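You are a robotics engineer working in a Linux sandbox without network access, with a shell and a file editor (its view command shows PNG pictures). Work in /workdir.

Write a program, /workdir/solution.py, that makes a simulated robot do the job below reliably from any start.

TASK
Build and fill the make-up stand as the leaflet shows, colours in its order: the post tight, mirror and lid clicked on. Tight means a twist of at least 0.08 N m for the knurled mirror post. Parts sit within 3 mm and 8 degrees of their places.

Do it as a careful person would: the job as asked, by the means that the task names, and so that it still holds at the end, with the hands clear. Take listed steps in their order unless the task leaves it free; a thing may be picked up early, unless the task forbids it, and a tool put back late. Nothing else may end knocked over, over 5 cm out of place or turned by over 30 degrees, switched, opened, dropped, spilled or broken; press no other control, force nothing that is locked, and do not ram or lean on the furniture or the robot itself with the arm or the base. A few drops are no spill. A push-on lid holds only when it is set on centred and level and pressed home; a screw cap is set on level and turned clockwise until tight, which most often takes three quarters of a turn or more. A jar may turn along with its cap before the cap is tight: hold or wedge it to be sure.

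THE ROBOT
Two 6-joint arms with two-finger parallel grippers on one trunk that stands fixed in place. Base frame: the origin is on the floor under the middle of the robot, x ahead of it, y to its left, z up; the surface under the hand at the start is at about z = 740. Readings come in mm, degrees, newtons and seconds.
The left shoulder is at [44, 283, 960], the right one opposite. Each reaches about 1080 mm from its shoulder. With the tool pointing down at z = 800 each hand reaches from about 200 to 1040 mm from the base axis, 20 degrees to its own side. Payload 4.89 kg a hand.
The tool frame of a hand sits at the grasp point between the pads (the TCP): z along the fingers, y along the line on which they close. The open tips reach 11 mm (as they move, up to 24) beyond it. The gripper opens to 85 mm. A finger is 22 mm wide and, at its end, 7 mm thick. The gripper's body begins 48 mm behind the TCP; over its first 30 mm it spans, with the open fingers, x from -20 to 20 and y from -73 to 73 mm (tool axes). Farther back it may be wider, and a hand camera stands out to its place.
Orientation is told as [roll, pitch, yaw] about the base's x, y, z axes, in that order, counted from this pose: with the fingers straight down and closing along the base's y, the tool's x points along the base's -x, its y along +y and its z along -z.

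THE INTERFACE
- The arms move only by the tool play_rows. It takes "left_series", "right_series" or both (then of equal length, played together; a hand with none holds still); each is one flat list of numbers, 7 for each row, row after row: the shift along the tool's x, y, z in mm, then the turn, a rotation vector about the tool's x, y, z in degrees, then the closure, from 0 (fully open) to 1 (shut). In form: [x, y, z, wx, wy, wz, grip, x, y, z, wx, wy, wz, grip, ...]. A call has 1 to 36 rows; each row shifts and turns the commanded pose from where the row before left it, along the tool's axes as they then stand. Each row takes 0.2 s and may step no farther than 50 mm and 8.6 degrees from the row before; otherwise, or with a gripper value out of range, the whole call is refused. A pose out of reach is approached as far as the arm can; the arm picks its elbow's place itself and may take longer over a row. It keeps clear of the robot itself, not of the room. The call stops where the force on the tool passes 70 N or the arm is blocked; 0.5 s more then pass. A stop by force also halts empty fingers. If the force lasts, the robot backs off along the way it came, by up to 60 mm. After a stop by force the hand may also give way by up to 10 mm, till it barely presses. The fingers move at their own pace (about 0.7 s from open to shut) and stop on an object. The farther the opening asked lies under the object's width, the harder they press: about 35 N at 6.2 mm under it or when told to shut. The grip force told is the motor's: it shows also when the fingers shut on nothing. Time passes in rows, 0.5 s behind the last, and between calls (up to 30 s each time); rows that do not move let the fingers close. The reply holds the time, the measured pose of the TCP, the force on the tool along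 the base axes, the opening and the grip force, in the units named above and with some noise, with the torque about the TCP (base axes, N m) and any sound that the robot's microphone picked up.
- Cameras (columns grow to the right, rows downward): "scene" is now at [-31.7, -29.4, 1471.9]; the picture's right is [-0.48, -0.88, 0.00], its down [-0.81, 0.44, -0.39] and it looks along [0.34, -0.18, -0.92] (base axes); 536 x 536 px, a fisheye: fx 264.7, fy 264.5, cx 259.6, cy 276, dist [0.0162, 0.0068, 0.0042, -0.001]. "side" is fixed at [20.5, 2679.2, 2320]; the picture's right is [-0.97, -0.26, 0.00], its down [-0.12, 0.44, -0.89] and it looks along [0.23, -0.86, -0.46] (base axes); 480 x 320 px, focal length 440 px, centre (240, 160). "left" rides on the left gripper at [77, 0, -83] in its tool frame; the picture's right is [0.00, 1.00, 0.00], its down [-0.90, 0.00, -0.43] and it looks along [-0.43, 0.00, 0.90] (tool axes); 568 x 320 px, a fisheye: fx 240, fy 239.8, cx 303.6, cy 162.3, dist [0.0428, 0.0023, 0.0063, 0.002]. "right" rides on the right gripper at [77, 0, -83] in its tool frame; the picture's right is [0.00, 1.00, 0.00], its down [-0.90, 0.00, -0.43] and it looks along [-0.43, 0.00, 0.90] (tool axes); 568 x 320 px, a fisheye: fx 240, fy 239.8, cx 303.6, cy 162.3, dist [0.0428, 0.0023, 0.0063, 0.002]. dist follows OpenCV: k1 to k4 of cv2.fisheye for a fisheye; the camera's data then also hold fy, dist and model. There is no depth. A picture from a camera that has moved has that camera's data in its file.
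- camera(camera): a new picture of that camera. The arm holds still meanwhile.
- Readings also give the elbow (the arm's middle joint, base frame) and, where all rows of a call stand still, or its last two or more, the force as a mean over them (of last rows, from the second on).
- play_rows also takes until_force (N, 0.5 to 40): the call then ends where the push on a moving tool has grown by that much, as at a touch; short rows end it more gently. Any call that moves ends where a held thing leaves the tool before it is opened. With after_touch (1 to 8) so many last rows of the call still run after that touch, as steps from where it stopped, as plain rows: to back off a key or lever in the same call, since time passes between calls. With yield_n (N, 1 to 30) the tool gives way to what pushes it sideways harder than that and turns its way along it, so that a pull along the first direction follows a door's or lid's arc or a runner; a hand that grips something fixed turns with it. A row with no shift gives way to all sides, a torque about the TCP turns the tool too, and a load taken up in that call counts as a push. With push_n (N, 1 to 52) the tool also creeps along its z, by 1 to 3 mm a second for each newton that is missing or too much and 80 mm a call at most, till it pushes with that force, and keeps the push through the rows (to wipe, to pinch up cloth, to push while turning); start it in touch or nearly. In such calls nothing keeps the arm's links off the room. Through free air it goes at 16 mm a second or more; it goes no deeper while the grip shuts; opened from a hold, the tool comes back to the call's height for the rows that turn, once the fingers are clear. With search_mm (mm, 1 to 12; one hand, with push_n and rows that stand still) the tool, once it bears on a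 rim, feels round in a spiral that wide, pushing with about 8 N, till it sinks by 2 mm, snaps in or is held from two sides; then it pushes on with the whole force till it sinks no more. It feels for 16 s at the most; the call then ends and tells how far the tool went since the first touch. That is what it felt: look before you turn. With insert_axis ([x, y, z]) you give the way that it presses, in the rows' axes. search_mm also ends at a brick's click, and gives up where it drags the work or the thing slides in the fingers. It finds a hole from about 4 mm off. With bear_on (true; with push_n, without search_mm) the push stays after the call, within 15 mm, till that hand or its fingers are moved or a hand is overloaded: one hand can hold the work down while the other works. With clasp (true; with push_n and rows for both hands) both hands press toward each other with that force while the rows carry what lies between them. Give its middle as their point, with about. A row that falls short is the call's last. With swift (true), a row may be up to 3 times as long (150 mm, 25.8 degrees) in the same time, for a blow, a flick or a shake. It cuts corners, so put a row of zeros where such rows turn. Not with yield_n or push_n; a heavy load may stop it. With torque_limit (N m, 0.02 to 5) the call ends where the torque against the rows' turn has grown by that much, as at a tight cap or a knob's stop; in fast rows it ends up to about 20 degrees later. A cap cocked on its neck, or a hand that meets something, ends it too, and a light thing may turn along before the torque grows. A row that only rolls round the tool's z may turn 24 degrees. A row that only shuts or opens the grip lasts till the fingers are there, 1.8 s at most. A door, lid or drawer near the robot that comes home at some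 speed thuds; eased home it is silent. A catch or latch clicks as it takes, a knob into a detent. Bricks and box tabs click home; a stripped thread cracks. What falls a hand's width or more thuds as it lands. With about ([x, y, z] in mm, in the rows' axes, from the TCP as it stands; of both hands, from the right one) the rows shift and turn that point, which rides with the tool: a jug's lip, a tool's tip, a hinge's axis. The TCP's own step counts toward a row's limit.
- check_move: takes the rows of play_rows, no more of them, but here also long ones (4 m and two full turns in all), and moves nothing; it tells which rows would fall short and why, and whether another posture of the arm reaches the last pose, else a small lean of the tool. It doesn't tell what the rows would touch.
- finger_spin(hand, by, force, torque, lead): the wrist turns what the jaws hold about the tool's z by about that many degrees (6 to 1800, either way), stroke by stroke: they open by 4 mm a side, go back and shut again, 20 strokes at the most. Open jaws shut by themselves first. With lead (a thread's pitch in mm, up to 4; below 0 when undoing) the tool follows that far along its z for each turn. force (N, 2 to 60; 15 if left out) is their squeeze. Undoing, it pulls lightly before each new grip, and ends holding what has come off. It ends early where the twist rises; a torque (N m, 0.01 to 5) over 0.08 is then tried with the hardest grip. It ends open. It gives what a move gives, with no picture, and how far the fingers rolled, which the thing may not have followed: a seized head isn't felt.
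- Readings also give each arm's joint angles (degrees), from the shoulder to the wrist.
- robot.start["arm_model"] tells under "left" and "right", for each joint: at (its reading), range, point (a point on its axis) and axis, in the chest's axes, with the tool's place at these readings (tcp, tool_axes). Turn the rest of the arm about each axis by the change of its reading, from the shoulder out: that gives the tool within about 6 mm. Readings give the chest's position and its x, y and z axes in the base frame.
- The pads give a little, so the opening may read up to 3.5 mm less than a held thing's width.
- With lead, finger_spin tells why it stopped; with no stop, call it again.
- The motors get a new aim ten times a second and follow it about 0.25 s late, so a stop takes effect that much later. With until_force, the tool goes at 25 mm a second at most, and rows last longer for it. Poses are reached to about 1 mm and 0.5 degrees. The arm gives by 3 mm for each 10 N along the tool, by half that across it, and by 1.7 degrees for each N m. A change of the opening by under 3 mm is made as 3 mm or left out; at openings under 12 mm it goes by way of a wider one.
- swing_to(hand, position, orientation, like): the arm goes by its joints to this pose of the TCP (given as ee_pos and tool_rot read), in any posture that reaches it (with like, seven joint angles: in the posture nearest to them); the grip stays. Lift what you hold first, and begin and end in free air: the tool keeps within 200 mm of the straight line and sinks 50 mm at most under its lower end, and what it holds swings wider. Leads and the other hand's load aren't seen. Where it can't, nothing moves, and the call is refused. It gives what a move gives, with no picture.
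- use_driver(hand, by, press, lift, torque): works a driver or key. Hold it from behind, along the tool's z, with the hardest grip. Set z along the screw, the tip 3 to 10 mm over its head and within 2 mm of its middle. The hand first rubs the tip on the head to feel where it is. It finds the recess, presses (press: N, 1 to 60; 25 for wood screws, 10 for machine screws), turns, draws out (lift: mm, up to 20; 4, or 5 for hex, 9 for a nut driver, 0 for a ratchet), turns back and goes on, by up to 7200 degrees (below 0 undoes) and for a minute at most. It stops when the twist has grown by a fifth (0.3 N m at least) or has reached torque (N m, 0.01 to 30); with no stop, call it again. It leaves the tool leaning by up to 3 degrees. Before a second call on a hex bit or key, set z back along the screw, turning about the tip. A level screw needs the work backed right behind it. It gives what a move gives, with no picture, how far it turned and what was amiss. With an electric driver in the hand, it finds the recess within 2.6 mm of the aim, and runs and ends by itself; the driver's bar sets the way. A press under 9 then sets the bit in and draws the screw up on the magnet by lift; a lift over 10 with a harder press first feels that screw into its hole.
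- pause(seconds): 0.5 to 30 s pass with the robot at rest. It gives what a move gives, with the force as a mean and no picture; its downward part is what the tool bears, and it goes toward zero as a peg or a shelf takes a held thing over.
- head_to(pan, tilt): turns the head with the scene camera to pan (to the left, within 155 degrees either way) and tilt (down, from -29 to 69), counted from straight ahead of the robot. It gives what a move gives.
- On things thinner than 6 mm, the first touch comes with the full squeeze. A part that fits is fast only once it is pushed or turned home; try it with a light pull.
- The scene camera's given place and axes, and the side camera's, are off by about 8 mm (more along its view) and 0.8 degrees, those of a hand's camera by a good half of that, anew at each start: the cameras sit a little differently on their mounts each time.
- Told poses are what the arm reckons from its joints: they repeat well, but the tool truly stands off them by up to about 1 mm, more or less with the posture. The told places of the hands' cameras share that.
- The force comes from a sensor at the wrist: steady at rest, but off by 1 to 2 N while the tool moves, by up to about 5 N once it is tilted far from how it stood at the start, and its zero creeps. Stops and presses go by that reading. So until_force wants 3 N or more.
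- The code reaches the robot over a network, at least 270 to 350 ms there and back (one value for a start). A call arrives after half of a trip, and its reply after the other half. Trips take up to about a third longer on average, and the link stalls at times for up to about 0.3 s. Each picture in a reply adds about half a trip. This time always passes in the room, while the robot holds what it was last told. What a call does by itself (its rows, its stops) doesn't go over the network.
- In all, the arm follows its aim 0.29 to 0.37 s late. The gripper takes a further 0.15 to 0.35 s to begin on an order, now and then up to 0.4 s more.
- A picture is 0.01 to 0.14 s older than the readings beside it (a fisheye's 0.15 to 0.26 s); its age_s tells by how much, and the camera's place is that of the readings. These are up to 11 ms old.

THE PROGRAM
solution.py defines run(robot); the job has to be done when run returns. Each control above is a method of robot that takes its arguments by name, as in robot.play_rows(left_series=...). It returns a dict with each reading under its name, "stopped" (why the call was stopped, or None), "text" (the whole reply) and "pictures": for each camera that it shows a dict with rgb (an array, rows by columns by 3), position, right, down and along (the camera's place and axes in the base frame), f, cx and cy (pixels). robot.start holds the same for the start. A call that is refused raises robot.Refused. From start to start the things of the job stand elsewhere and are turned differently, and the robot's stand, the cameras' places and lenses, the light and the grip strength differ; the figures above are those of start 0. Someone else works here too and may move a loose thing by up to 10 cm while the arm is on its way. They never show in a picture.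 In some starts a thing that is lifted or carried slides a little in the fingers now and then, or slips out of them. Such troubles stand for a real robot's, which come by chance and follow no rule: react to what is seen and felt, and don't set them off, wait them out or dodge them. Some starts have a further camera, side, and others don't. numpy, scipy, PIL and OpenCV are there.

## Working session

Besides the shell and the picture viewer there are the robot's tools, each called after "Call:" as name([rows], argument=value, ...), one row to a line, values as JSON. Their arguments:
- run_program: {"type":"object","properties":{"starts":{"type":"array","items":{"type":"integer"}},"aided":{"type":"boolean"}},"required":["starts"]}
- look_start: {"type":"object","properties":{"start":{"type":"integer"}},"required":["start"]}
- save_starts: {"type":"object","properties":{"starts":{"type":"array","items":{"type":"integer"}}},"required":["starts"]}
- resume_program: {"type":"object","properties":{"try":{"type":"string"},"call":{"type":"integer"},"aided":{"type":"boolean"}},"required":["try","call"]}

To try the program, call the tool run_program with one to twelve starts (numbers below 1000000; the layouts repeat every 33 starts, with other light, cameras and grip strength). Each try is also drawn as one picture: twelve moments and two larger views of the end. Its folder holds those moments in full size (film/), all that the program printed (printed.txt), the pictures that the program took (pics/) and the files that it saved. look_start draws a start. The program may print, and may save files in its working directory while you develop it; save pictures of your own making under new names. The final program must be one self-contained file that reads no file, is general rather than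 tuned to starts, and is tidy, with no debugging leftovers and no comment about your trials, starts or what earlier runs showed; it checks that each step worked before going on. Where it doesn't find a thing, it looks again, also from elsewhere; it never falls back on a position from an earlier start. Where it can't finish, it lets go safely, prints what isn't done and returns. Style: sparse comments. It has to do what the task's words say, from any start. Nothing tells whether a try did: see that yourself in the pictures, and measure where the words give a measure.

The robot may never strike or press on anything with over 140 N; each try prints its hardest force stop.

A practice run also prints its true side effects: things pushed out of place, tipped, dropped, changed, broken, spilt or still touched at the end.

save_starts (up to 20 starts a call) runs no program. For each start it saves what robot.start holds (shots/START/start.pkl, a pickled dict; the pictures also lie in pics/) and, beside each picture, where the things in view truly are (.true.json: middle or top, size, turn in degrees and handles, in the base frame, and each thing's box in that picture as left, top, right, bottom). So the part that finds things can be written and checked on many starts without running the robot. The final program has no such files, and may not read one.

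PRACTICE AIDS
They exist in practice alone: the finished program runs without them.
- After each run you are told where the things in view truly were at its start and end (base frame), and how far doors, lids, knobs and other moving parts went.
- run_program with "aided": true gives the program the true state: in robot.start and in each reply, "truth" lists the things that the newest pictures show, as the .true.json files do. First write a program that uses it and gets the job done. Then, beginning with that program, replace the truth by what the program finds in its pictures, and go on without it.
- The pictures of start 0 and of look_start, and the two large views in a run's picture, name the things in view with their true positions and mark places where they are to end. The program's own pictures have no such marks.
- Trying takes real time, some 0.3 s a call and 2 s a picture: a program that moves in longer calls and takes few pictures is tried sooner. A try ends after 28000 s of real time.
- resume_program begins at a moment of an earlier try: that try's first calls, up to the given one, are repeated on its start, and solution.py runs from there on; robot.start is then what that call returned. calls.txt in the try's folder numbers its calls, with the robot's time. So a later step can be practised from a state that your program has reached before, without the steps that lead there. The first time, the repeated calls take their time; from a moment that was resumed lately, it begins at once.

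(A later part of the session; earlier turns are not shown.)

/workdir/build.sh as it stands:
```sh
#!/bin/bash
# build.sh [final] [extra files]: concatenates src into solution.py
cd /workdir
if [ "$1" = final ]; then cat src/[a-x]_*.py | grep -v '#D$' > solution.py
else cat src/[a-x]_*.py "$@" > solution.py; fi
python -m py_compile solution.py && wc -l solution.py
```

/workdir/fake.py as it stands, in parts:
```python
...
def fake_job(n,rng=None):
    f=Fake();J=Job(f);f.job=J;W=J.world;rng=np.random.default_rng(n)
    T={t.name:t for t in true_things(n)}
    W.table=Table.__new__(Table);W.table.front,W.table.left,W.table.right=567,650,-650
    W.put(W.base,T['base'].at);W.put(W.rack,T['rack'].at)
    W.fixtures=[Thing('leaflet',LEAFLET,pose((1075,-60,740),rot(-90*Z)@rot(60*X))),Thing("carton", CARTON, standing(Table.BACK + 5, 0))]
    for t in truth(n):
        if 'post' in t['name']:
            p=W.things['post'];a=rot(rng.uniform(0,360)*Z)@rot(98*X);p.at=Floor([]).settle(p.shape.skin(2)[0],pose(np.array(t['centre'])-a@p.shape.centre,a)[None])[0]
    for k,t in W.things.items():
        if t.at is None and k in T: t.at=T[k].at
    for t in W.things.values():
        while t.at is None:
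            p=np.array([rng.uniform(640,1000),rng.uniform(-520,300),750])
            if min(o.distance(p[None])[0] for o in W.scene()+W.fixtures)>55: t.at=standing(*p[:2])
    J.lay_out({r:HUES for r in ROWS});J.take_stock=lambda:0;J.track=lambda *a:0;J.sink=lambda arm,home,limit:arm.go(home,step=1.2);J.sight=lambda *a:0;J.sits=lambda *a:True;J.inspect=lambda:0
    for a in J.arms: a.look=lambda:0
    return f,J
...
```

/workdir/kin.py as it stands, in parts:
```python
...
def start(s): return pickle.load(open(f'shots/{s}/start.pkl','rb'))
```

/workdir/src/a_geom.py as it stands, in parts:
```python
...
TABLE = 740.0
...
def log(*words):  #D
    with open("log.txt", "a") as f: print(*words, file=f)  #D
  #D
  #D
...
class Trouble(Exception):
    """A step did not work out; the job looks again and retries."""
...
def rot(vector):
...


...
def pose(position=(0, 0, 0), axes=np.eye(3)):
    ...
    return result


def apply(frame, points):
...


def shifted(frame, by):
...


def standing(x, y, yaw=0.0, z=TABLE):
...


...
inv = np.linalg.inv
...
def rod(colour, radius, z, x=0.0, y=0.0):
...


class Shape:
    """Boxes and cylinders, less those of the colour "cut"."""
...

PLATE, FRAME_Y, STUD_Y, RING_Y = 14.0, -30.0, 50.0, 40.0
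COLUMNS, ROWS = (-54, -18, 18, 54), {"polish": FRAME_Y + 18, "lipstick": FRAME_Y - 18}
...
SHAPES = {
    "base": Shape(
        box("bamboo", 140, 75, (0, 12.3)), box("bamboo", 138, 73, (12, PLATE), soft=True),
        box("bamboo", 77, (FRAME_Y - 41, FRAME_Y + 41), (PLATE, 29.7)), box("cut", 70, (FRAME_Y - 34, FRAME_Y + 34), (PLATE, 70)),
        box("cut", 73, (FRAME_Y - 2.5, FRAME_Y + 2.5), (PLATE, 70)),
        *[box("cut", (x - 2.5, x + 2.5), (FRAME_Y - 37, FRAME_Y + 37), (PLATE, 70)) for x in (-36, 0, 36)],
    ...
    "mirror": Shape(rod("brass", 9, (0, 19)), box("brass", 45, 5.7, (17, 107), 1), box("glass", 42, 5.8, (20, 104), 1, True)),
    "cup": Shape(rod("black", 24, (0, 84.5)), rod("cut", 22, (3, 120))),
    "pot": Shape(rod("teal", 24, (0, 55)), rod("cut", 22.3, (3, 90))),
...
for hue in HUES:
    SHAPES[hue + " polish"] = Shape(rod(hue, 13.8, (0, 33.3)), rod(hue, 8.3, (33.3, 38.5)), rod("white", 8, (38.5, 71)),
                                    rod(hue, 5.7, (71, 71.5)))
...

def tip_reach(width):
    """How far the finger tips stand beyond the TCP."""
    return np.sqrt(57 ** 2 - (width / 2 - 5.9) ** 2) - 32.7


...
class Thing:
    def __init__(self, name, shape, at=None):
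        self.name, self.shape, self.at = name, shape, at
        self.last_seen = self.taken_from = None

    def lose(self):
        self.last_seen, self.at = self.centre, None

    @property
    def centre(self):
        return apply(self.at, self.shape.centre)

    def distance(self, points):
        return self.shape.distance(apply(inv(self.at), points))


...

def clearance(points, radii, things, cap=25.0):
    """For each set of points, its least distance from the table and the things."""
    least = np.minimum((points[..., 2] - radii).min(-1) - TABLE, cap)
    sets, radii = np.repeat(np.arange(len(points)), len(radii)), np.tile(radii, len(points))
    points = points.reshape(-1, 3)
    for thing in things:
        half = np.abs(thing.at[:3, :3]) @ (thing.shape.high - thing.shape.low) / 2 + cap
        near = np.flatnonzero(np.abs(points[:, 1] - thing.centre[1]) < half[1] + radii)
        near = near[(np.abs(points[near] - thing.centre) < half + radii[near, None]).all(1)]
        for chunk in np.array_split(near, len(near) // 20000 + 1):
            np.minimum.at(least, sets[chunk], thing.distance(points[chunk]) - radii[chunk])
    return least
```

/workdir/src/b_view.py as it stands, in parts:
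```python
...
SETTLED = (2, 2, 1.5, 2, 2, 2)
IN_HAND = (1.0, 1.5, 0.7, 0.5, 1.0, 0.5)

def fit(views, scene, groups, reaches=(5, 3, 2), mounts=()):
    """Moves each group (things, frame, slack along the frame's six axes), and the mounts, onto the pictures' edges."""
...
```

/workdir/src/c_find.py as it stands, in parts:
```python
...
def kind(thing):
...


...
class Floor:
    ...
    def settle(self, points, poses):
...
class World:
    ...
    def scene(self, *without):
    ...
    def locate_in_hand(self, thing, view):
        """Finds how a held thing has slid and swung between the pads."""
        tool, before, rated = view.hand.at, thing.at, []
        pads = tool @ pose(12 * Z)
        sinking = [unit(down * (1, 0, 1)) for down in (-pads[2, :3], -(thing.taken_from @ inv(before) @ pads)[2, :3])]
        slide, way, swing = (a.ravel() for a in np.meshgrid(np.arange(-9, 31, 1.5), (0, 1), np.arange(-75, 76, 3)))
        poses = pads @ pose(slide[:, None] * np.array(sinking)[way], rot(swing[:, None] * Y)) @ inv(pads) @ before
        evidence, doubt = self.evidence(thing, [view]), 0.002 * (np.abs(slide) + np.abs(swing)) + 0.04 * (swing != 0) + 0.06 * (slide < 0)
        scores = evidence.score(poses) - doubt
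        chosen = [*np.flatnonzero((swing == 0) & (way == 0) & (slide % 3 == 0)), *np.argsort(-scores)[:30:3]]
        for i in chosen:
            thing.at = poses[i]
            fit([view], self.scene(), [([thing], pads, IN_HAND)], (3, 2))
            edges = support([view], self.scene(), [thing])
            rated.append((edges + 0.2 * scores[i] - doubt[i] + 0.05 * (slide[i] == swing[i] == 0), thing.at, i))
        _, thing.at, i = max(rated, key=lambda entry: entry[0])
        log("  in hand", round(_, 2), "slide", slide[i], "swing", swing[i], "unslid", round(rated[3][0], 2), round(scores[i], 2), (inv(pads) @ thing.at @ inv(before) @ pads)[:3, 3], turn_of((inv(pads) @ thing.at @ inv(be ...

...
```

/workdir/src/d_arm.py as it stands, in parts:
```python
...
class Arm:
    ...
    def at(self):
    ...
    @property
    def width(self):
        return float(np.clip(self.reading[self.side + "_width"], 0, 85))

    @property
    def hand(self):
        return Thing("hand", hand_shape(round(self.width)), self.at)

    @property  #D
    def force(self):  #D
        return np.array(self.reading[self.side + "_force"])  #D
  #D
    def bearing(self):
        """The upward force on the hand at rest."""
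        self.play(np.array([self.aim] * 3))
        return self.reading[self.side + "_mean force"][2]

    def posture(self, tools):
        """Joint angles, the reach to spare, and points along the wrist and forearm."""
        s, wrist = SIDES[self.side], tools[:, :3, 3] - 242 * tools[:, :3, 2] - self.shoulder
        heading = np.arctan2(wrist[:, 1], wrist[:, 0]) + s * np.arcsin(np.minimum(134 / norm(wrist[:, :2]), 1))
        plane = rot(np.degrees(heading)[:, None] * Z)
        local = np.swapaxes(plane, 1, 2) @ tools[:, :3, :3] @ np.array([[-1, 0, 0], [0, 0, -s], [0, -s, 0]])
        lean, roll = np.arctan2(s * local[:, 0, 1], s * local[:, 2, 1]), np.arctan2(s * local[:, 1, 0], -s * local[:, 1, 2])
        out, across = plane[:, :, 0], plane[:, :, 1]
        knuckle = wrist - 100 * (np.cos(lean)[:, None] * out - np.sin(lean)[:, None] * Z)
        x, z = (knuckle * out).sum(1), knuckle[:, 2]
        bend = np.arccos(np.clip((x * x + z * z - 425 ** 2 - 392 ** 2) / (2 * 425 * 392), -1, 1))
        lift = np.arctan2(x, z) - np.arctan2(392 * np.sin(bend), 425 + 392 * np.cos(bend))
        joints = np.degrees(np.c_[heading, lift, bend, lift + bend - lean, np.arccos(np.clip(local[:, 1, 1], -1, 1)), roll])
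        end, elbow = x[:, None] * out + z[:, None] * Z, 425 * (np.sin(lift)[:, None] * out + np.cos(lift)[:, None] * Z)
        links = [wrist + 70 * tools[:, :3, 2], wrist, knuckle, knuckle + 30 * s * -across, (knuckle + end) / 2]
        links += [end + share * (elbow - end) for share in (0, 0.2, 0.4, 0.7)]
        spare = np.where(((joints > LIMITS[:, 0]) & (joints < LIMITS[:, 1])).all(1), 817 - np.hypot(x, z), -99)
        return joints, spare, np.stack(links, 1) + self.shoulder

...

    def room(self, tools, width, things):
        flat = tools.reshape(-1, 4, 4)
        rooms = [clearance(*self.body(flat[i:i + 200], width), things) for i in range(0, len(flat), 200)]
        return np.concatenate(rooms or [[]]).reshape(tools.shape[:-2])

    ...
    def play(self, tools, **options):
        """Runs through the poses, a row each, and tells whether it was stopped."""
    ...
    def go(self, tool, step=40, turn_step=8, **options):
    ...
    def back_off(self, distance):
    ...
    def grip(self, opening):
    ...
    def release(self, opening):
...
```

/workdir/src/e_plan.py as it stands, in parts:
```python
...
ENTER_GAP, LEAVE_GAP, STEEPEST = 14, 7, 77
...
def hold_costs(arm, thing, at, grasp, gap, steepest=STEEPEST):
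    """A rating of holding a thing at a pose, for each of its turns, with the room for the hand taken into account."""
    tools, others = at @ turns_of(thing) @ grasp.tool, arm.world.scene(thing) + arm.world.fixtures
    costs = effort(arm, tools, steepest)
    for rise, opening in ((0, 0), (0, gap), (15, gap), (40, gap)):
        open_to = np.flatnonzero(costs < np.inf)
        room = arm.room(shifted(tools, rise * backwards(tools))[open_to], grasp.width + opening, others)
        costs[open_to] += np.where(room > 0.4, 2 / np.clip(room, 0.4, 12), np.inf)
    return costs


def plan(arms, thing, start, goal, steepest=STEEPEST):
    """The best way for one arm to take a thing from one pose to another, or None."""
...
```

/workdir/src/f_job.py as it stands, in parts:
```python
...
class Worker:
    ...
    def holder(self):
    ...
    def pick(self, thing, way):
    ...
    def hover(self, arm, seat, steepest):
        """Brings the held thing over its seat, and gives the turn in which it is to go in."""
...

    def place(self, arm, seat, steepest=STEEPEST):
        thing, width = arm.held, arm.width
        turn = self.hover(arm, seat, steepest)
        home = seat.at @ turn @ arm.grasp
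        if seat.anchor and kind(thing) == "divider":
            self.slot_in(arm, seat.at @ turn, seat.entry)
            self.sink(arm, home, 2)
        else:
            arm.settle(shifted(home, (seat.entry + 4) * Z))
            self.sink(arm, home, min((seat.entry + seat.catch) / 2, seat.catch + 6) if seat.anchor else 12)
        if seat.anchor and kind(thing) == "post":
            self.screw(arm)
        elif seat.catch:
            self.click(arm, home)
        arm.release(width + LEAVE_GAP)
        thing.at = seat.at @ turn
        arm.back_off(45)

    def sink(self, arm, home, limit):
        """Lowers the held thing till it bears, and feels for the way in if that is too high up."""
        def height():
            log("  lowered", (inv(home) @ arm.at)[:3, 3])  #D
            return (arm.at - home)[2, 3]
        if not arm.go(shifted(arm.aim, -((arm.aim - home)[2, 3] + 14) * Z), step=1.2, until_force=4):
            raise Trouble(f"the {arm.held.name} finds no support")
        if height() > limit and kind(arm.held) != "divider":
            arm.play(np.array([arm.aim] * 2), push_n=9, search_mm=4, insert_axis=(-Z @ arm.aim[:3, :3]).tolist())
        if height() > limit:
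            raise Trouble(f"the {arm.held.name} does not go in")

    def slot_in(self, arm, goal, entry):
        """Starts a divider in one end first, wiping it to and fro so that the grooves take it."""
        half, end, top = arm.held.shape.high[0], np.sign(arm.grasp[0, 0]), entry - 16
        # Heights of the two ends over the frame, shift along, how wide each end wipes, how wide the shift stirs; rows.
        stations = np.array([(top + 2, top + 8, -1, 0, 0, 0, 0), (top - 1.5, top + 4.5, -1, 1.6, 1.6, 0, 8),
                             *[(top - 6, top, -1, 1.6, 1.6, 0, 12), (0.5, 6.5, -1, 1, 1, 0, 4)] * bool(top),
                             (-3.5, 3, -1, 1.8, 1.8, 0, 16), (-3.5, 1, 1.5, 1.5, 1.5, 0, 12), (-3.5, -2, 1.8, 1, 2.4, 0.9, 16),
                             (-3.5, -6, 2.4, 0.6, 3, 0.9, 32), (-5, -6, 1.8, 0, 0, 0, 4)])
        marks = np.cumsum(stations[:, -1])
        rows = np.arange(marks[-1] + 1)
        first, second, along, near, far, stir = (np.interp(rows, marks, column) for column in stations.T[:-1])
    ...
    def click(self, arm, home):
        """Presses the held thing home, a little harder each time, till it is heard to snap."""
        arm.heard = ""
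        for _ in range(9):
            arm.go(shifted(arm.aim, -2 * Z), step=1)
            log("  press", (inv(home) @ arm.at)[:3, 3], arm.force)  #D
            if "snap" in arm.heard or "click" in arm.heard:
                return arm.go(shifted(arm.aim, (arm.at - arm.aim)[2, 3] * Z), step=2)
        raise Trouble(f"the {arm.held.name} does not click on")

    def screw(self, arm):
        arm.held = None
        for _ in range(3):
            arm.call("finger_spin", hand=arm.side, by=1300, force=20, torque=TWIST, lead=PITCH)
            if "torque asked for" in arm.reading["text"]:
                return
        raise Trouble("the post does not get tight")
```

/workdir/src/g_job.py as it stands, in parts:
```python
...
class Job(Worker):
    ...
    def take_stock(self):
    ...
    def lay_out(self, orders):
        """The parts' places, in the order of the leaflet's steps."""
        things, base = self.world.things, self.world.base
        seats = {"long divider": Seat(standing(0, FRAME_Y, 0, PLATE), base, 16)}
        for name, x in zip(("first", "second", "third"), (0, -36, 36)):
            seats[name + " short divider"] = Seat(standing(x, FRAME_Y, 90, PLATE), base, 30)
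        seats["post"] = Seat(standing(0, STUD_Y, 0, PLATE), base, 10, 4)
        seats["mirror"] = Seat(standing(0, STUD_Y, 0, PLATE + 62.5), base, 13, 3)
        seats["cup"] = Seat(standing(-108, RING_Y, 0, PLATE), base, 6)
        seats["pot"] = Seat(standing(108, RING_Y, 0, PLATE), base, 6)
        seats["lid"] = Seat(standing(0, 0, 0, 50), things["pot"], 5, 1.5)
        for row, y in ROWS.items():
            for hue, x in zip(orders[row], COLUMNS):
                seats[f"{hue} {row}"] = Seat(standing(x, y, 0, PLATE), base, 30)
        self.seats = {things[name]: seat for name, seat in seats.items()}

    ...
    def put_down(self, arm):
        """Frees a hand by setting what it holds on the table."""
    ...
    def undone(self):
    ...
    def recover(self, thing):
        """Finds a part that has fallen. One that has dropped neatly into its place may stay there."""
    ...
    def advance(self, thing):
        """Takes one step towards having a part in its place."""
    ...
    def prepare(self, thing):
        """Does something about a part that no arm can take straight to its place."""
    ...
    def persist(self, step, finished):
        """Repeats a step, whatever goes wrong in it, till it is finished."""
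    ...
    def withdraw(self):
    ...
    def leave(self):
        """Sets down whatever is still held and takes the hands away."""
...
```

```bash
cd /workdir && python - <<'E'
def sub(p,a,b,n=1):
    s=open(p).read();assert a in s,(p,a);open(p,'w').write(s.replace(a,b) if n==0 else s.replace(a,b,n))
def cut(p,a,b,new):
    s=open(p).read();i=s.index(a);j=s.index(b,i);open(p,'w').write(s[:i]+new+s[j:])
import builtins;open('/workdir/ed.py','w').write('''def sub(p,a,b,n=1):
    p='/workdir/src/'+[f for f in __import__('os').listdir('/workdir/src') if f.startswith(p)][0];s=open(p).read();assert a in s,(p,a);open(p,'w').write(s.replace(a,b) if n==0 else s.replace(a,b,n))
def cut(p,a,b,new):
    p='/workdir/src/'+[f for f in __import__('os').listdir('/workdir/src') if f.startswith(p)][0];s=open(p).read();i=s.index(a);j=s.index(b,i) if b else len(s);open(p,'w').write(s[:i]+new+s[j:])
''')
E
python - <<'E'
import sys; sys.path.insert(0,'/workdir')
from ed import *
cut('a','    SHAPES[hue + " polish"]','\n\n\ndef tip_reach','''    SHAPES[hue + " polish"] = Shape(rod(hue, 13.9, (0, 33.3)), rod(hue, 8.2, (33.3, 39)), rod("white", 8, (39, 71.5)),
                                    rod(hue, 5.6, (71.5, 72)))
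    SHAPES[hue + " lipstick"] = Shape(rod("brass", 10.3, (0, 24.8)), rod(hue, 10.35, (24.8, 71)))''')
sub('a','rod("black", 24, (0, 84.5))','rod("black", 23.9, (0, 85))')
sub('a','def clearance(points, radii, things, cap=25.0):','def clearance(points, radii, things, cap=25.0, table_factor=1):')
sub('a','least = np.minimum((points[..., 2] - radii).min(-1) - TABLE, cap)','least = np.minimum(table_factor * ((points[..., 2] - radii).min(-1) - TABLE), cap)')
sub('d','def room(self, tools, width, things):','def room(self, tools, width, things, **options):')
sub('d','width), things) for i','width), things, **options) for i')
sub('e','grasp.width + opening, others)','grasp.width + opening, others, table_factor=3)')
sub('b','IN_HAND = (1.0, 1.5, 0.7, 0.5, 1.0, 0.5)','IN_HAND = (0.4, 1.5, 0.5, 0.3, 0.3, 0.5)')
sub('c','''        sinking = [unit''','''        if kind(thing) == "divider":
            return fit([view], self.scene(), [([thing], pads, (0.1, 1.5, 0.1, 0.1, 0.1, 0.3))], (3, 2))
        sinking = [unit''')
cut('f','    def place(self','    def screw(self','''    def place(self, arm, seat, steepest=STEEPEST):
        thing, width = arm.held, arm.width
        turn = self.hover(arm, seat, steepest)
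        if seat.anchor and kind(thing) == "divider":
            self.slot_in(arm, seat.at @ turn, seat.entry > FRAME_DEPTH)
        else:
            home = seat.at @ turn @ arm.grasp
            arm.settle(shifted(home, (seat.entry + 4) * Z))
            self.sink(arm, home, min((seat.entry + seat.catch) / 2, seat.catch + 6) if seat.anchor else 12)
        threaded = seat.anchor and kind(thing) == "post"
        if threaded:
            self.screw(arm)
        fast = threaded or not seat.catch or self.click(arm, 7)
        arm.release(width + LEAVE_GAP)
        thing.at = seat.at @ turn
        arm.back_off(45)
        if not fast:
            self.push_home(arm, thing)

    def touch_down(self, arm, home, force=4):
        """Lowers the hand till it bears, and gives how far above home that is."""
        if not arm.go(shifted(arm.aim, -((arm.aim - home)[2, 3] + 30) * Z), step=1.2, until_force=force):
            raise Trouble("the hand finds no support")
        log("  lowered", (inv(home) @ arm.at)[:3, 3])  #D
        return (arm.at - home)[2, 3]

    def sink(self, arm, home, limit):
        """Lowers the held thing till it bears, and feels for the way in if that is too high up."""
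        if self.touch_down(arm, home) > limit:
            arm.play(np.array([arm.aim] * 2), push_n=9, search_mm=4, insert_axis=(-Z @ arm.aim[:3, :3]).tolist())
            if (arm.at - home)[2, 3] > limit:
                raise Trouble(f"the {arm.held.name} does not go in")

    def wipe(self, arm, goal, stations):
        """Leads the held divider through stations, each reached in so many rows.

        A station gives the heights of the near and the far end over the frame, the shifts along and across,
        and how wide the divider wipes along, across, and with its far end."""
        half, end = arm.held.shape.high[0], np.sign(arm.grasp[0, 0])
        counts, *columns = np.array(stations, float).T
        rows = np.arange(1, counts.sum() + 1)
        near, far, along, across, *widths = (np.interp(rows, np.cumsum(counts), column) for column in columns)
        stir, sway, swing = (width * np.sin(2 * np.pi * rows / period) for width, period in zip(widths, (12, 14, 17)))
        shifts = np.c_[end * (along + stir), across + sway + swing / 2, FRAME_DEPTH + (near + far) / 2]
        turns = np.degrees(end * np.c_[0 * rows, far - near, -swing] / (2 * half))
        if arm.play(goal @ pose(shifts, rot(turns)) @ arm.grasp, until_force=18):
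            raise Trouble(f"the {arm.held.name} does not go in")

    def slot_in(self, arm, goal, crossing):
        """Levels a divider on the frame beside its grooves, then starts it in one end first."""
        if crossing:
            self.wipe(arm, goal, [(0, 21, 21, 0, 0, 0, 0, 0), (6, 18, 18, 0, 8, 2.6, 0, 0), (48, 10, 10, 0, 8, 2.6, 0, 0),
                                  (48, 7, 7, 0, 8, 0.3, 0, 0)])
        else:
            self.wipe(arm, goal, [(0, 7, 7, 0, 0, 0, 0, 0), (6, 7, 7, 0, 8, 0, 0, 0)])
        slid = self.touch_down(arm, goal @ pose(FRAME_DEPTH * Z) @ arm.grasp, 12)
        if not -2.5 < slid < 9:
            raise Trouble(f"the {arm.held.name} does not bear on the frame")
        arm.grasp = pose(slid * Z) @ arm.grasp
        back, push = (0, 0) if crossing else (-2, 2.2)
        self.wipe(arm, goal, [(0, 2, 2, 0, 8, 0, 0, 0), (3, 2, 2, 0, 8, 0, 0, 0), (10, 1, 5, back, 0, 0, 0, 0),
                              (4, 0.5, 5, back, 0, 0, 2, 0), (28, -2.5, 2.5, back, 0, 0, 2, 0), (14, -3, 2, push, 0, 0, 1.5, 0),
                              (20, -3, 1.5, push, 0, 0, 0.3, 0), (8, -3, 0.3, push, 0, 0.5, 0.3, 1.2),
                              (52, -4.5, -4.5, push, 0, 1.1, 0.4, 2), (5, -5, -5, push * 0.8, 0, 0, 0, 0)])
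        if self.touch_down(arm, goal @ arm.grasp) > 2:
            raise Trouble(f"the {arm.held.name} does not go in")

    def click(self, arm, steps):
        """Presses down, a little harder with each step, and tells whether a snap was heard."""
        arm.heard = ""
        for _ in range(steps):
            arm.go(shifted(arm.aim, -2 * Z), step=1)
            log("  press", arm.at[:3, 3], arm.force)  #D
            if "snap" in arm.heard or arm.force[2] > 42:
                break
        arm.go(shifted(arm.aim, (arm.at - arm.aim)[2, 3] * Z), step=2)
        return "snap" in arm.heard

    def push_home(self, arm, thing):
        """Presses on a part's top with the shut fingers, which can push harder than they can hold."""
        top = pose(apply(thing.at, thing.shape.high * Z), arm.aim[:3, :3]) @ pose(-tip_reach(0) * Z)
        arm.go(shifted(top, 22 * Z), step=8)
        arm.grip(0)
        self.touch_down(arm, top)
        fast = self.click(arm, 14)
        arm.back_off(30)
        if not fast:
            raise Trouble(f"the {thing.name} does not click on")

''')
sub('a','PLATE, FRAME_Y, STUD_Y, RING_Y = 14.0, -30.0, 50.0, 40.0','PLATE, FRAME_DEPTH, FRAME_Y, STUD_Y, RING_Y = 14.0, 16.0, -30.0, 50.0, 40.0')
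sub('g','FRAME_Y, 0, PLATE), base, 16)','FRAME_Y, 0, PLATE), base, FRAME_DEPTH)')
cut('d','    @property  #D\n    def force','    def posture','''    @property
    def force(self):
        return np.array(self.reading[self.side + "_force"])

''')
sub('f','''arm.go(shifted(arm.aim, (arm.at''','''arm.go(shifted(arm.aim, (arm.at''')
E
grep -n "bearing" src/*.py; cat > x_div.py <<'E'


def run(robot):
    job = Job(robot); world = job.world
    job.take_stock(); job.persist(job.arrange, lambda: job.arranged)
    rng = np.random.default_rng(int(robot.start["left_ee_pos"][0]))
    parts = list(job.seats); out = []
    for thing, trials in zip(parts, (4, 4, 4, 4)):
        seat = job.seats[thing]
        for k in range(trials):
            try:
                arm = job.holder()
                if not arm:
                    if thing.at is None: job.recover(thing)
                    way = plan(job.arms, thing, thing.at, seat.at, 35)
                    if not way: job.prepare(thing); continue
                    job.pick(thing, way); arm = way.arm
                turn = job.hover(arm, seat, 35)
                e = rng.uniform(-1, 1, 3) * (1.5, 1, 0.5)
                slide, piv = (rng.uniform(0, 3), rng.uniform(-3, 3)) if k % 2 else (0, 0)
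                true = arm.grasp
                arm.grasp = true @ pose(12 * Z) @ pose(slide * Z, rot(piv * Y)) @ pose(-12 * Z)
                try:
                    job.slot_in(arm, seat.at @ turn @ standing(*e, 0), seat.entry > FRAME_DEPTH); res = "ok"
                except Trouble as t:
                    res = str(t)
                log("TRIAL", thing.name, res, e, round(slide, 1), round(piv, 1), arm.grasp[0, 3].round())
                out.append("+" if res == "ok" else "-")
                if arm.held:
                    arm.grasp = true @ pose(12 * Z) @ pose(axes=rot(piv * Y)) @ pose(-12 * Z)
                    arm.go(shifted(arm.aim, 8 * Z), step=2); arm.back_off(30)
                    if res != "ok" or k == 1: job.put_down(arm)
            except Trouble as t:
                log("TROUBLE", t); job.withdraw()
        job.misses = 0
        job.persist(lambda: job.advance(job.undone()[0]), lambda: thing not in job.undone())
    print("".join(out)); job.leave()
E
./build.sh x_div.py; python fake.py q 0 2>&1 | tail -3
```

```text
1931 solution.py
0 a step keeps failing sim 438 cpu 23 picks 11 [('base', 18.9, (array([-60., -15.]), -15), [])] {'the hand finds no support'}
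```

```bash
cd /workdir && sed -i 's/J.sink=lambda arm,home,limit:arm.go(home,step=1.2)/J.touch_down=lambda arm,home,force=4:(arm.go(home,step=1.2),0)[1]/' fake.py && python fake.py q 0 2>&1 | tail -3
```

```text
0 ok sim 772 cpu 27 picks 19 [('base', 18.9, (array([-60., -15.]), -15), [])] set()
```

Call:
run_program(starts=[35,36,49], aided=true)

```text
start 35: the program crashed; ended at 863 s after 338 calls; force stops 0; side effects: none; picture: runs/014_start35/film.png
truly, at the start (base frame, mm): bamboo stand base middle [836.0, -47.0, 755.0], turned 79.0 degrees; long divider middle [984.0, 230.0, 763.0], turned -101.0 degrees; short divider middle [947.0, 278.0, 763.0], turned -101.0 degrees; short divider middle [903.0, 286.0, 763.0], turned -101.0 degrees; short divider middle [861.0, 295.0, 763.0], turned -101.0 degrees; black brush cup middle [752.0, 204.0, 783.0], turned 98.0 degrees; teal cotton pot middle [994.0, -25.0, 768.0], turned -3.0 degrees; red lipstick middle [711.0, -420.0, 776.0], turned -68.0 degrees; red nail polish middle [812.0, -320.0, 776.0], turned 124.0 degrees; orange lipstick middle [850.0, -379.0, 776.0], turned -176.0 degrees; orange nail polish middle [877.0, -499.0, 776.0], turned -47.0 degrees; pink lipstick middle [792.0, -247.0, 776.0], turned 51.0 degrees; pink nail polish middle [698.0, -88.0, 776.0], turned -26.0 degrees; purple lipstick middle [741.0, -351.0, 776.0], turned -160.0 degrees; purple nail polish middle [721.0, -295.0, 776.0], turned -13.0 degrees; knurled mirror post middle [655.0, 167.0, 751.0], turned -141.0 degrees
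truly, at the end (base frame, mm): bamboo stand base middle [790.0, -8.0, 755.0], turned 94.0 degrees; long divider middle [820.0, -6.0, 769.0], turned 94.0 degrees; short divider middle [909.0, 298.0, 756.0], turned -102.0 degrees; short divider middle [876.0, 301.0, 763.0], turned -101.0 degrees; short divider middle [834.0, 309.0, 763.0], turned -101.0 degrees; black brush cup middle [752.0, 204.0, 783.0], turned 98.0 degrees; teal cotton pot middle [994.0, -25.0, 768.0], turned -3.0 degrees; red lipstick middle [711.0, -420.0, 776.0], turned -68.0 degrees; red nail polish middle [812.0, -320.0, 776.0], turned 124.0 degrees; orange lipstick middle [850.0, -379.0, 776.0], turned -176.0 degrees; orange nail polish middle [877.0, -499.0, 776.0], turned -47.0 degrees; pink lipstick middle [792.0, -247.0, 776.0], turned 51.0 degrees; pink nail polish middle [698.0, -88.0, 776.0], turned -26.0 degrees; purple lipstick middle [741.0, -351.0, 776.0], turned -160.0 degrees; purple nail polish middle [721.0, -295.0, 776.0], turned -13.0 degrees; knurled mirror post middle [655.0, 167.0, 751.0], turned -141.0 degrees
Traceback (most recent call last):
  File "solution.py", line 1930, in run
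    job.persist(lambda: job.advance(job.undone()[0]), lambda: thing not in job.undone())
    ~~~~~~~~~~~^^^^^^^^^^^^^^^^^^^^^^^^^^^^^^^^^^^^^^^^^^^^^^^^^^^^^^^^^^^^^^^^^^^^^^^^^
  File "solution.py", line 1841, in persist
    raise Trouble("a step keeps failing")
<run_path>.Trouble: a step keeps failing

start 36: the program ran to its end; ended at 1847 s after 557 calls; force stops 0; side effects: none; picture: runs/014_start36/film.png
truly, at the start (base frame, mm): bamboo stand base middle [813.0, 169.0, 755.0], turned -178.0 degrees; long divider middle [1003.0, 386.0, 763.0], turned -76.0 degrees; short divider middle [950.0, 414.0, 763.0], turned -76.0 degrees; short divider middle [906.0, 403.0, 763.0], turned -76.0 degrees; short divider middle [864.0, 393.0, 763.0], turned -76.0 degrees; black brush cup middle [649.0, 351.0, 783.0], turned -174.0 degrees; teal cotton pot middle [1044.0, -193.0, 768.0], turned 66.0 degrees; red lipstick middle [922.0, -312.0, 776.0], turned 131.0 degrees; red nail polish middle [808.0, -171.0, 776.0], turned -54.0 degrees; orange lipstick middle [733.0, 30.0, 776.0], turned 60.0 degrees; orange nail polish middle [790.0, -264.0, 776.0], turned 11.0 degrees; pink lipstick middle [851.0, -410.0, 776.0], turned -62.0 degrees; pink nail polish middle [682.0, -274.0, 776.0], turned 65.0 degrees; purple lipstick middle [671.0, -57.0, 776.0], turned 176.0 degrees; purple nail polish middle [886.0, -128.0, 776.0], turned 56.0 degrees; knurled mirror post middle [612.0, 84.0, 751.0], turned 146.0 degrees
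truly, at the end (base frame, mm): bamboo stand base middle [786.0, 154.0, 755.0], turned -176.0 degrees; long divider middle [784.0, 183.0, 769.0], turned 4.0 degrees; short divider middle [784.0, 184.0, 769.0], turned -86.0 degrees; short divider middle [820.0, 186.0, 769.0], turned -86.0 degrees; short divider middle [748.0, 181.0, 769.0], turned -87.0 degrees; black brush cup middle [649.0, 351.0, 783.0], turned -174.0 degrees; teal cotton pot middle [1044.0, -193.0, 768.0], turned 66.0 degrees; red lipstick middle [922.0, -312.0, 776.0], turned 131.0 degrees; red nail polish middle [808.0, -171.0, 776.0], turned -54.0 degrees; orange lipstick middle [733.0, 30.0, 776.0], turned 60.0 degrees; orange nail polish middle [790.0, -264.0, 776.0], turned 11.0 degrees; pink lipstick middle [851.0, -410.0, 776.0], turned -62.0 degrees; pink nail polish middle [682.0, -274.0, 776.0], turned 65.0 degrees; purple lipstick middle [671.0, -57.0, 776.0], turned 176.0 degrees; purple nail polish middle [886.0, -128.0, 776.0], turned 56.0 degrees; knurled mirror post middle [612.0, 84.0, 751.0], turned 146.0 degrees
+++++++-+++-+-+-

start 49: the program ran to its end; ended at 1901 s after 567 calls; force stops 0; side effects: none; picture: runs/014_start49/film.png
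truly, at the start (base frame, mm): bamboo stand base middle [773.0, -109.0, 755.0], turned -95.0 degrees; long divider middle [968.0, 165.0, 763.0], turned -103.0 degrees; short divider middle [932.0, 214.0, 763.0], turned -103.0 degrees; short divider middle [888.0, 224.0, 763.0], turned -103.0 degrees; short divider middle [847.0, 234.0, 763.0], turned -103.0 degrees; black brush cup middle [662.0, 174.0, 783.0], turned -172.0 degrees; teal cotton pot middle [909.0, -167.0, 768.0], turned -116.0 degrees; red lipstick middle [619.0, -433.0, 776.0], turned 0.0 degrees; red nail polish middle [911.0, -64.0, 776.0], turned 136.0 degrees; orange lipstick middle [810.0, -320.0, 776.0], turned 143.0 degrees; orange nail polish middle [590.0, -358.0, 776.0], turned -61.0 degrees; pink lipstick middle [858.0, -391.0, 776.0], turned -36.0 degrees; pink nail polish middle [620.0, -277.0, 776.0], turned -68.0 degrees; purple lipstick middle [941.0, -403.0, 776.0], turned 63.0 degrees; purple nail polish middle [865.0, -324.0, 776.0], turned -180.0 degrees; knurled mirror post middle [709.0, 80.0, 752.0], turned 5.0 degrees
truly, at the end (base frame, mm): bamboo stand base middle [765.0, -105.0, 755.0], turned -95.0 degrees; long divider middle [735.0, -103.0, 769.0], turned 85.0 degrees; short divider middle [735.0, -103.0, 769.0], turned 175.0 degrees; short divider middle [738.0, -67.0, 769.0], turned 175.0 degrees; short divider middle [733.0, -139.0, 769.0], turned 175.0 degrees; black brush cup middle [662.0, 174.0, 783.0], turned -172.0 degrees; teal cotton pot middle [909.0, -167.0, 768.0], turned -116.0 degrees; red lipstick middle [619.0, -433.0, 776.0], turned 0.0 degrees; red nail polish middle [911.0, -64.0, 776.0], turned 136.0 degrees; orange lipstick middle [810.0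, -320.0, 776.0], turned 143.0 degrees; orange nail polish middle [590.0, -358.0, 776.0], turned -61.0 degrees; pink lipstick middle [858.0, -391.0, 776.0], turned -36.0 degrees; pink nail polish middle [620.0, -277.0, 776.0], turned -68.0 degrees; purple lipstick middle [941.0, -403.0, 776.0], turned 63.0 degrees; purple nail polish middle [865.0, -324.0, 776.0], turned -180.0 degrees; knurled mirror post middle [708.0, 84.0, 751.0], turned 74.0 degrees
++++++++----++-+
```

```bash
cd /workdir; ls; wc -l src/*; cat build.sh; grep TRIAL runs/014_*/log.txt | head -70
```

```text
__pycache__
allfake.sh
ba.py
build.sh
cal20.npy
cal20r.npy
cam.py
dev.py
dimfit.py
dims.py
dv.py
ed.py
fake.py
feat.py
fin.py
ih.py
ih2.py
ih3.py
kin.py
lay.py
lg.sh
lib0.py
lib1.py
meas.py
mont.py
pal.py
pics
runs
sh.py
shots
solution.py
src
start0
t1.py
t2.py
t3.py
texcal.pkl
texcal.py
tr.sh
truths.py
tv.py
x_div.py
  327 src/a_geom.py
  194 src/b_view.py
  349 src/c_find.py
  223 src/d_arm.py
  210 src/e_plan.py
  299 src/f_job.py
  292 src/g_job.py
 1894 total
#!/bin/bash
# build.sh [final] [extra files]: concatenates src into solution.py
cd /workdir
if [ "$1" = final ]; then cat src/[a-x]_*.py | grep -v '#D$' > solution.py
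else cat src/[a-x]_*.py "$@" > solution.py; fi
python -m py_compile solution.py && wc -l solution.py
runs/014_start35/log.txt:TRIAL long divider the long divider does not go in [ 0.38 -0.72  0.42] 0 0 -0.0
runs/014_start35/log.txt:TRIAL long divider ok [ 0.19 -0.26  0.46] 1.4 -1.5 0.0
runs/014_start35/log.txt:TRIAL long divider ok [ 1.46  0.33 -0.22] 0 0 -0.0
runs/014_start35/log.txt:TRIAL long divider ok [-1.07 -0.38  0.48] 0.8 1.9 -0.0
runs/014_start36/log.txt:TRIAL long divider ok [ 0.95 -0.09 -0.45] 0 0 -62.0
runs/014_start36/log.txt:TRIAL long divider ok [ 0.97 -0.27 -0.32] 2.6 1.5 -61.0
runs/014_start36/log.txt:TRIAL long divider ok [ 0.89 -0.27  0.11] 0 0 -0.0
runs/014_start36/log.txt:TRIAL long divider ok [ 0.34 -0.88 -0.34] 0.5 2.7 1.0
runs/014_start36/log.txt:TRIAL first short divider ok [1.31 0.68 0.05] 0 0 -18.0
runs/014_start36/log.txt:TRIAL first short divider ok [ 1.47  0.61 -0.14] 1.0 -1.0 -19.0
runs/014_start36/log.txt:TRIAL first short divider ok [ 0.91 -0.38  0.03] 0 0 18.0
runs/014_start36/log.txt:TRIAL first short divider the first short divider does not go in [-0.89  0.64  0.08] 2.7 1.9 18.0
runs/014_start36/log.txt:TRIAL second short divider ok [0.07 0.86 0.12] 0 0 18.0
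runs/014_start36/log.txt:TRIAL second short divider ok [ 0.61 -0.76 -0.37] 2.9 -0.2 18.0
runs/014_start36/log.txt:TRIAL second short divider ok [-0.75  0.57 -0.05] 0 0 19.0
runs/014_start36/log.txt:TRIAL second short divider the second short divider does not go in [ 0.92 -0.73 -0.49] 0.7 -2.3 18.0
runs/014_start36/log.txt:TRIAL third short divider ok [ 0.82 -0.24 -0.03] 0 0 18.0
runs/014_start36/log.txt:TRIAL third short divider the third short divider does not go in [-0.83 -0.04 -0.23] 1.4 2.6 19.0
runs/014_start36/log.txt:TRIAL third short divider ok [-0.07 -0.04  0.4 ] 0 0 18.0
runs/014_start36/log.txt:TRIAL third short divider the third short divider does not go in [-0.42 -0.94 -0.21] 0.2 1.4 19.0
runs/014_start49/log.txt:TRIAL long divider ok [ 0.19 -0.93  0.  ] 0 0 1.0
runs/014_start49/log.txt:TRIAL long divider ok [ 0.58  0.21 -0.17] 1.6 0.5 0.0
runs/014_start49/log.txt:TRIAL long divider ok [ 0.15  0.07 -0.15] 0 0 0.0
runs/014_start49/log.txt:TRIAL long divider ok [1.42 0.56 0.23] 0.9 -2.5 1.0
runs/014_start49/log.txt:TRIAL first short divider ok [ 0.47 -0.87 -0.3 ] 0 0 -19.0
runs/014_start49/log.txt:TRIAL first short divider ok [0.39 0.41 0.1 ] 2.8 2.1 -19.0
runs/014_start49/log.txt:TRIAL first short divider ok [-0.72  0.54  0.09] 0 0 -19.0
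runs/014_start49/log.txt:TRIAL first short divider ok [ 0.2   0.38 -0.25] 1.2 0.5 -19.0
runs/014_start49/log.txt:TRIAL second short divider the second short divider does not go in [-0.64 -0.77 -0.42] 0 0 -18.0
runs/014_start49/log.txt:TRIAL second short divider the second short divider does not go in [0.74 0.92 0.19] 0.2 2.1 -18.0
runs/014_start49/log.txt:TRIAL second short divider the second short divider does not go in [0.21 0.35 0.11] 0 0 -17.0
runs/014_start49/log.txt:TRIAL second short divider the second short divider does not go in [ 1.31 -0.78 -0.26] 2.0 -2.3 -17.0
runs/014_start49/log.txt:TRIAL third short divider ok [-0.27 -0.19  0.39] 0 0 18.0
runs/014_start49/log.txt:TRIAL third short divider ok [0.73 0.83 0.  ] 2.0 -0.4 18.0
runs/014_start49/log.txt:TRIAL third short divider the third short divider does not go in [0.97 0.43 0.46] 0 0 18.0
runs/014_start49/log.txt:TRIAL third short divider ok [ 0.63  0.39 -0.32] 2.3 -0.3 18.0
```

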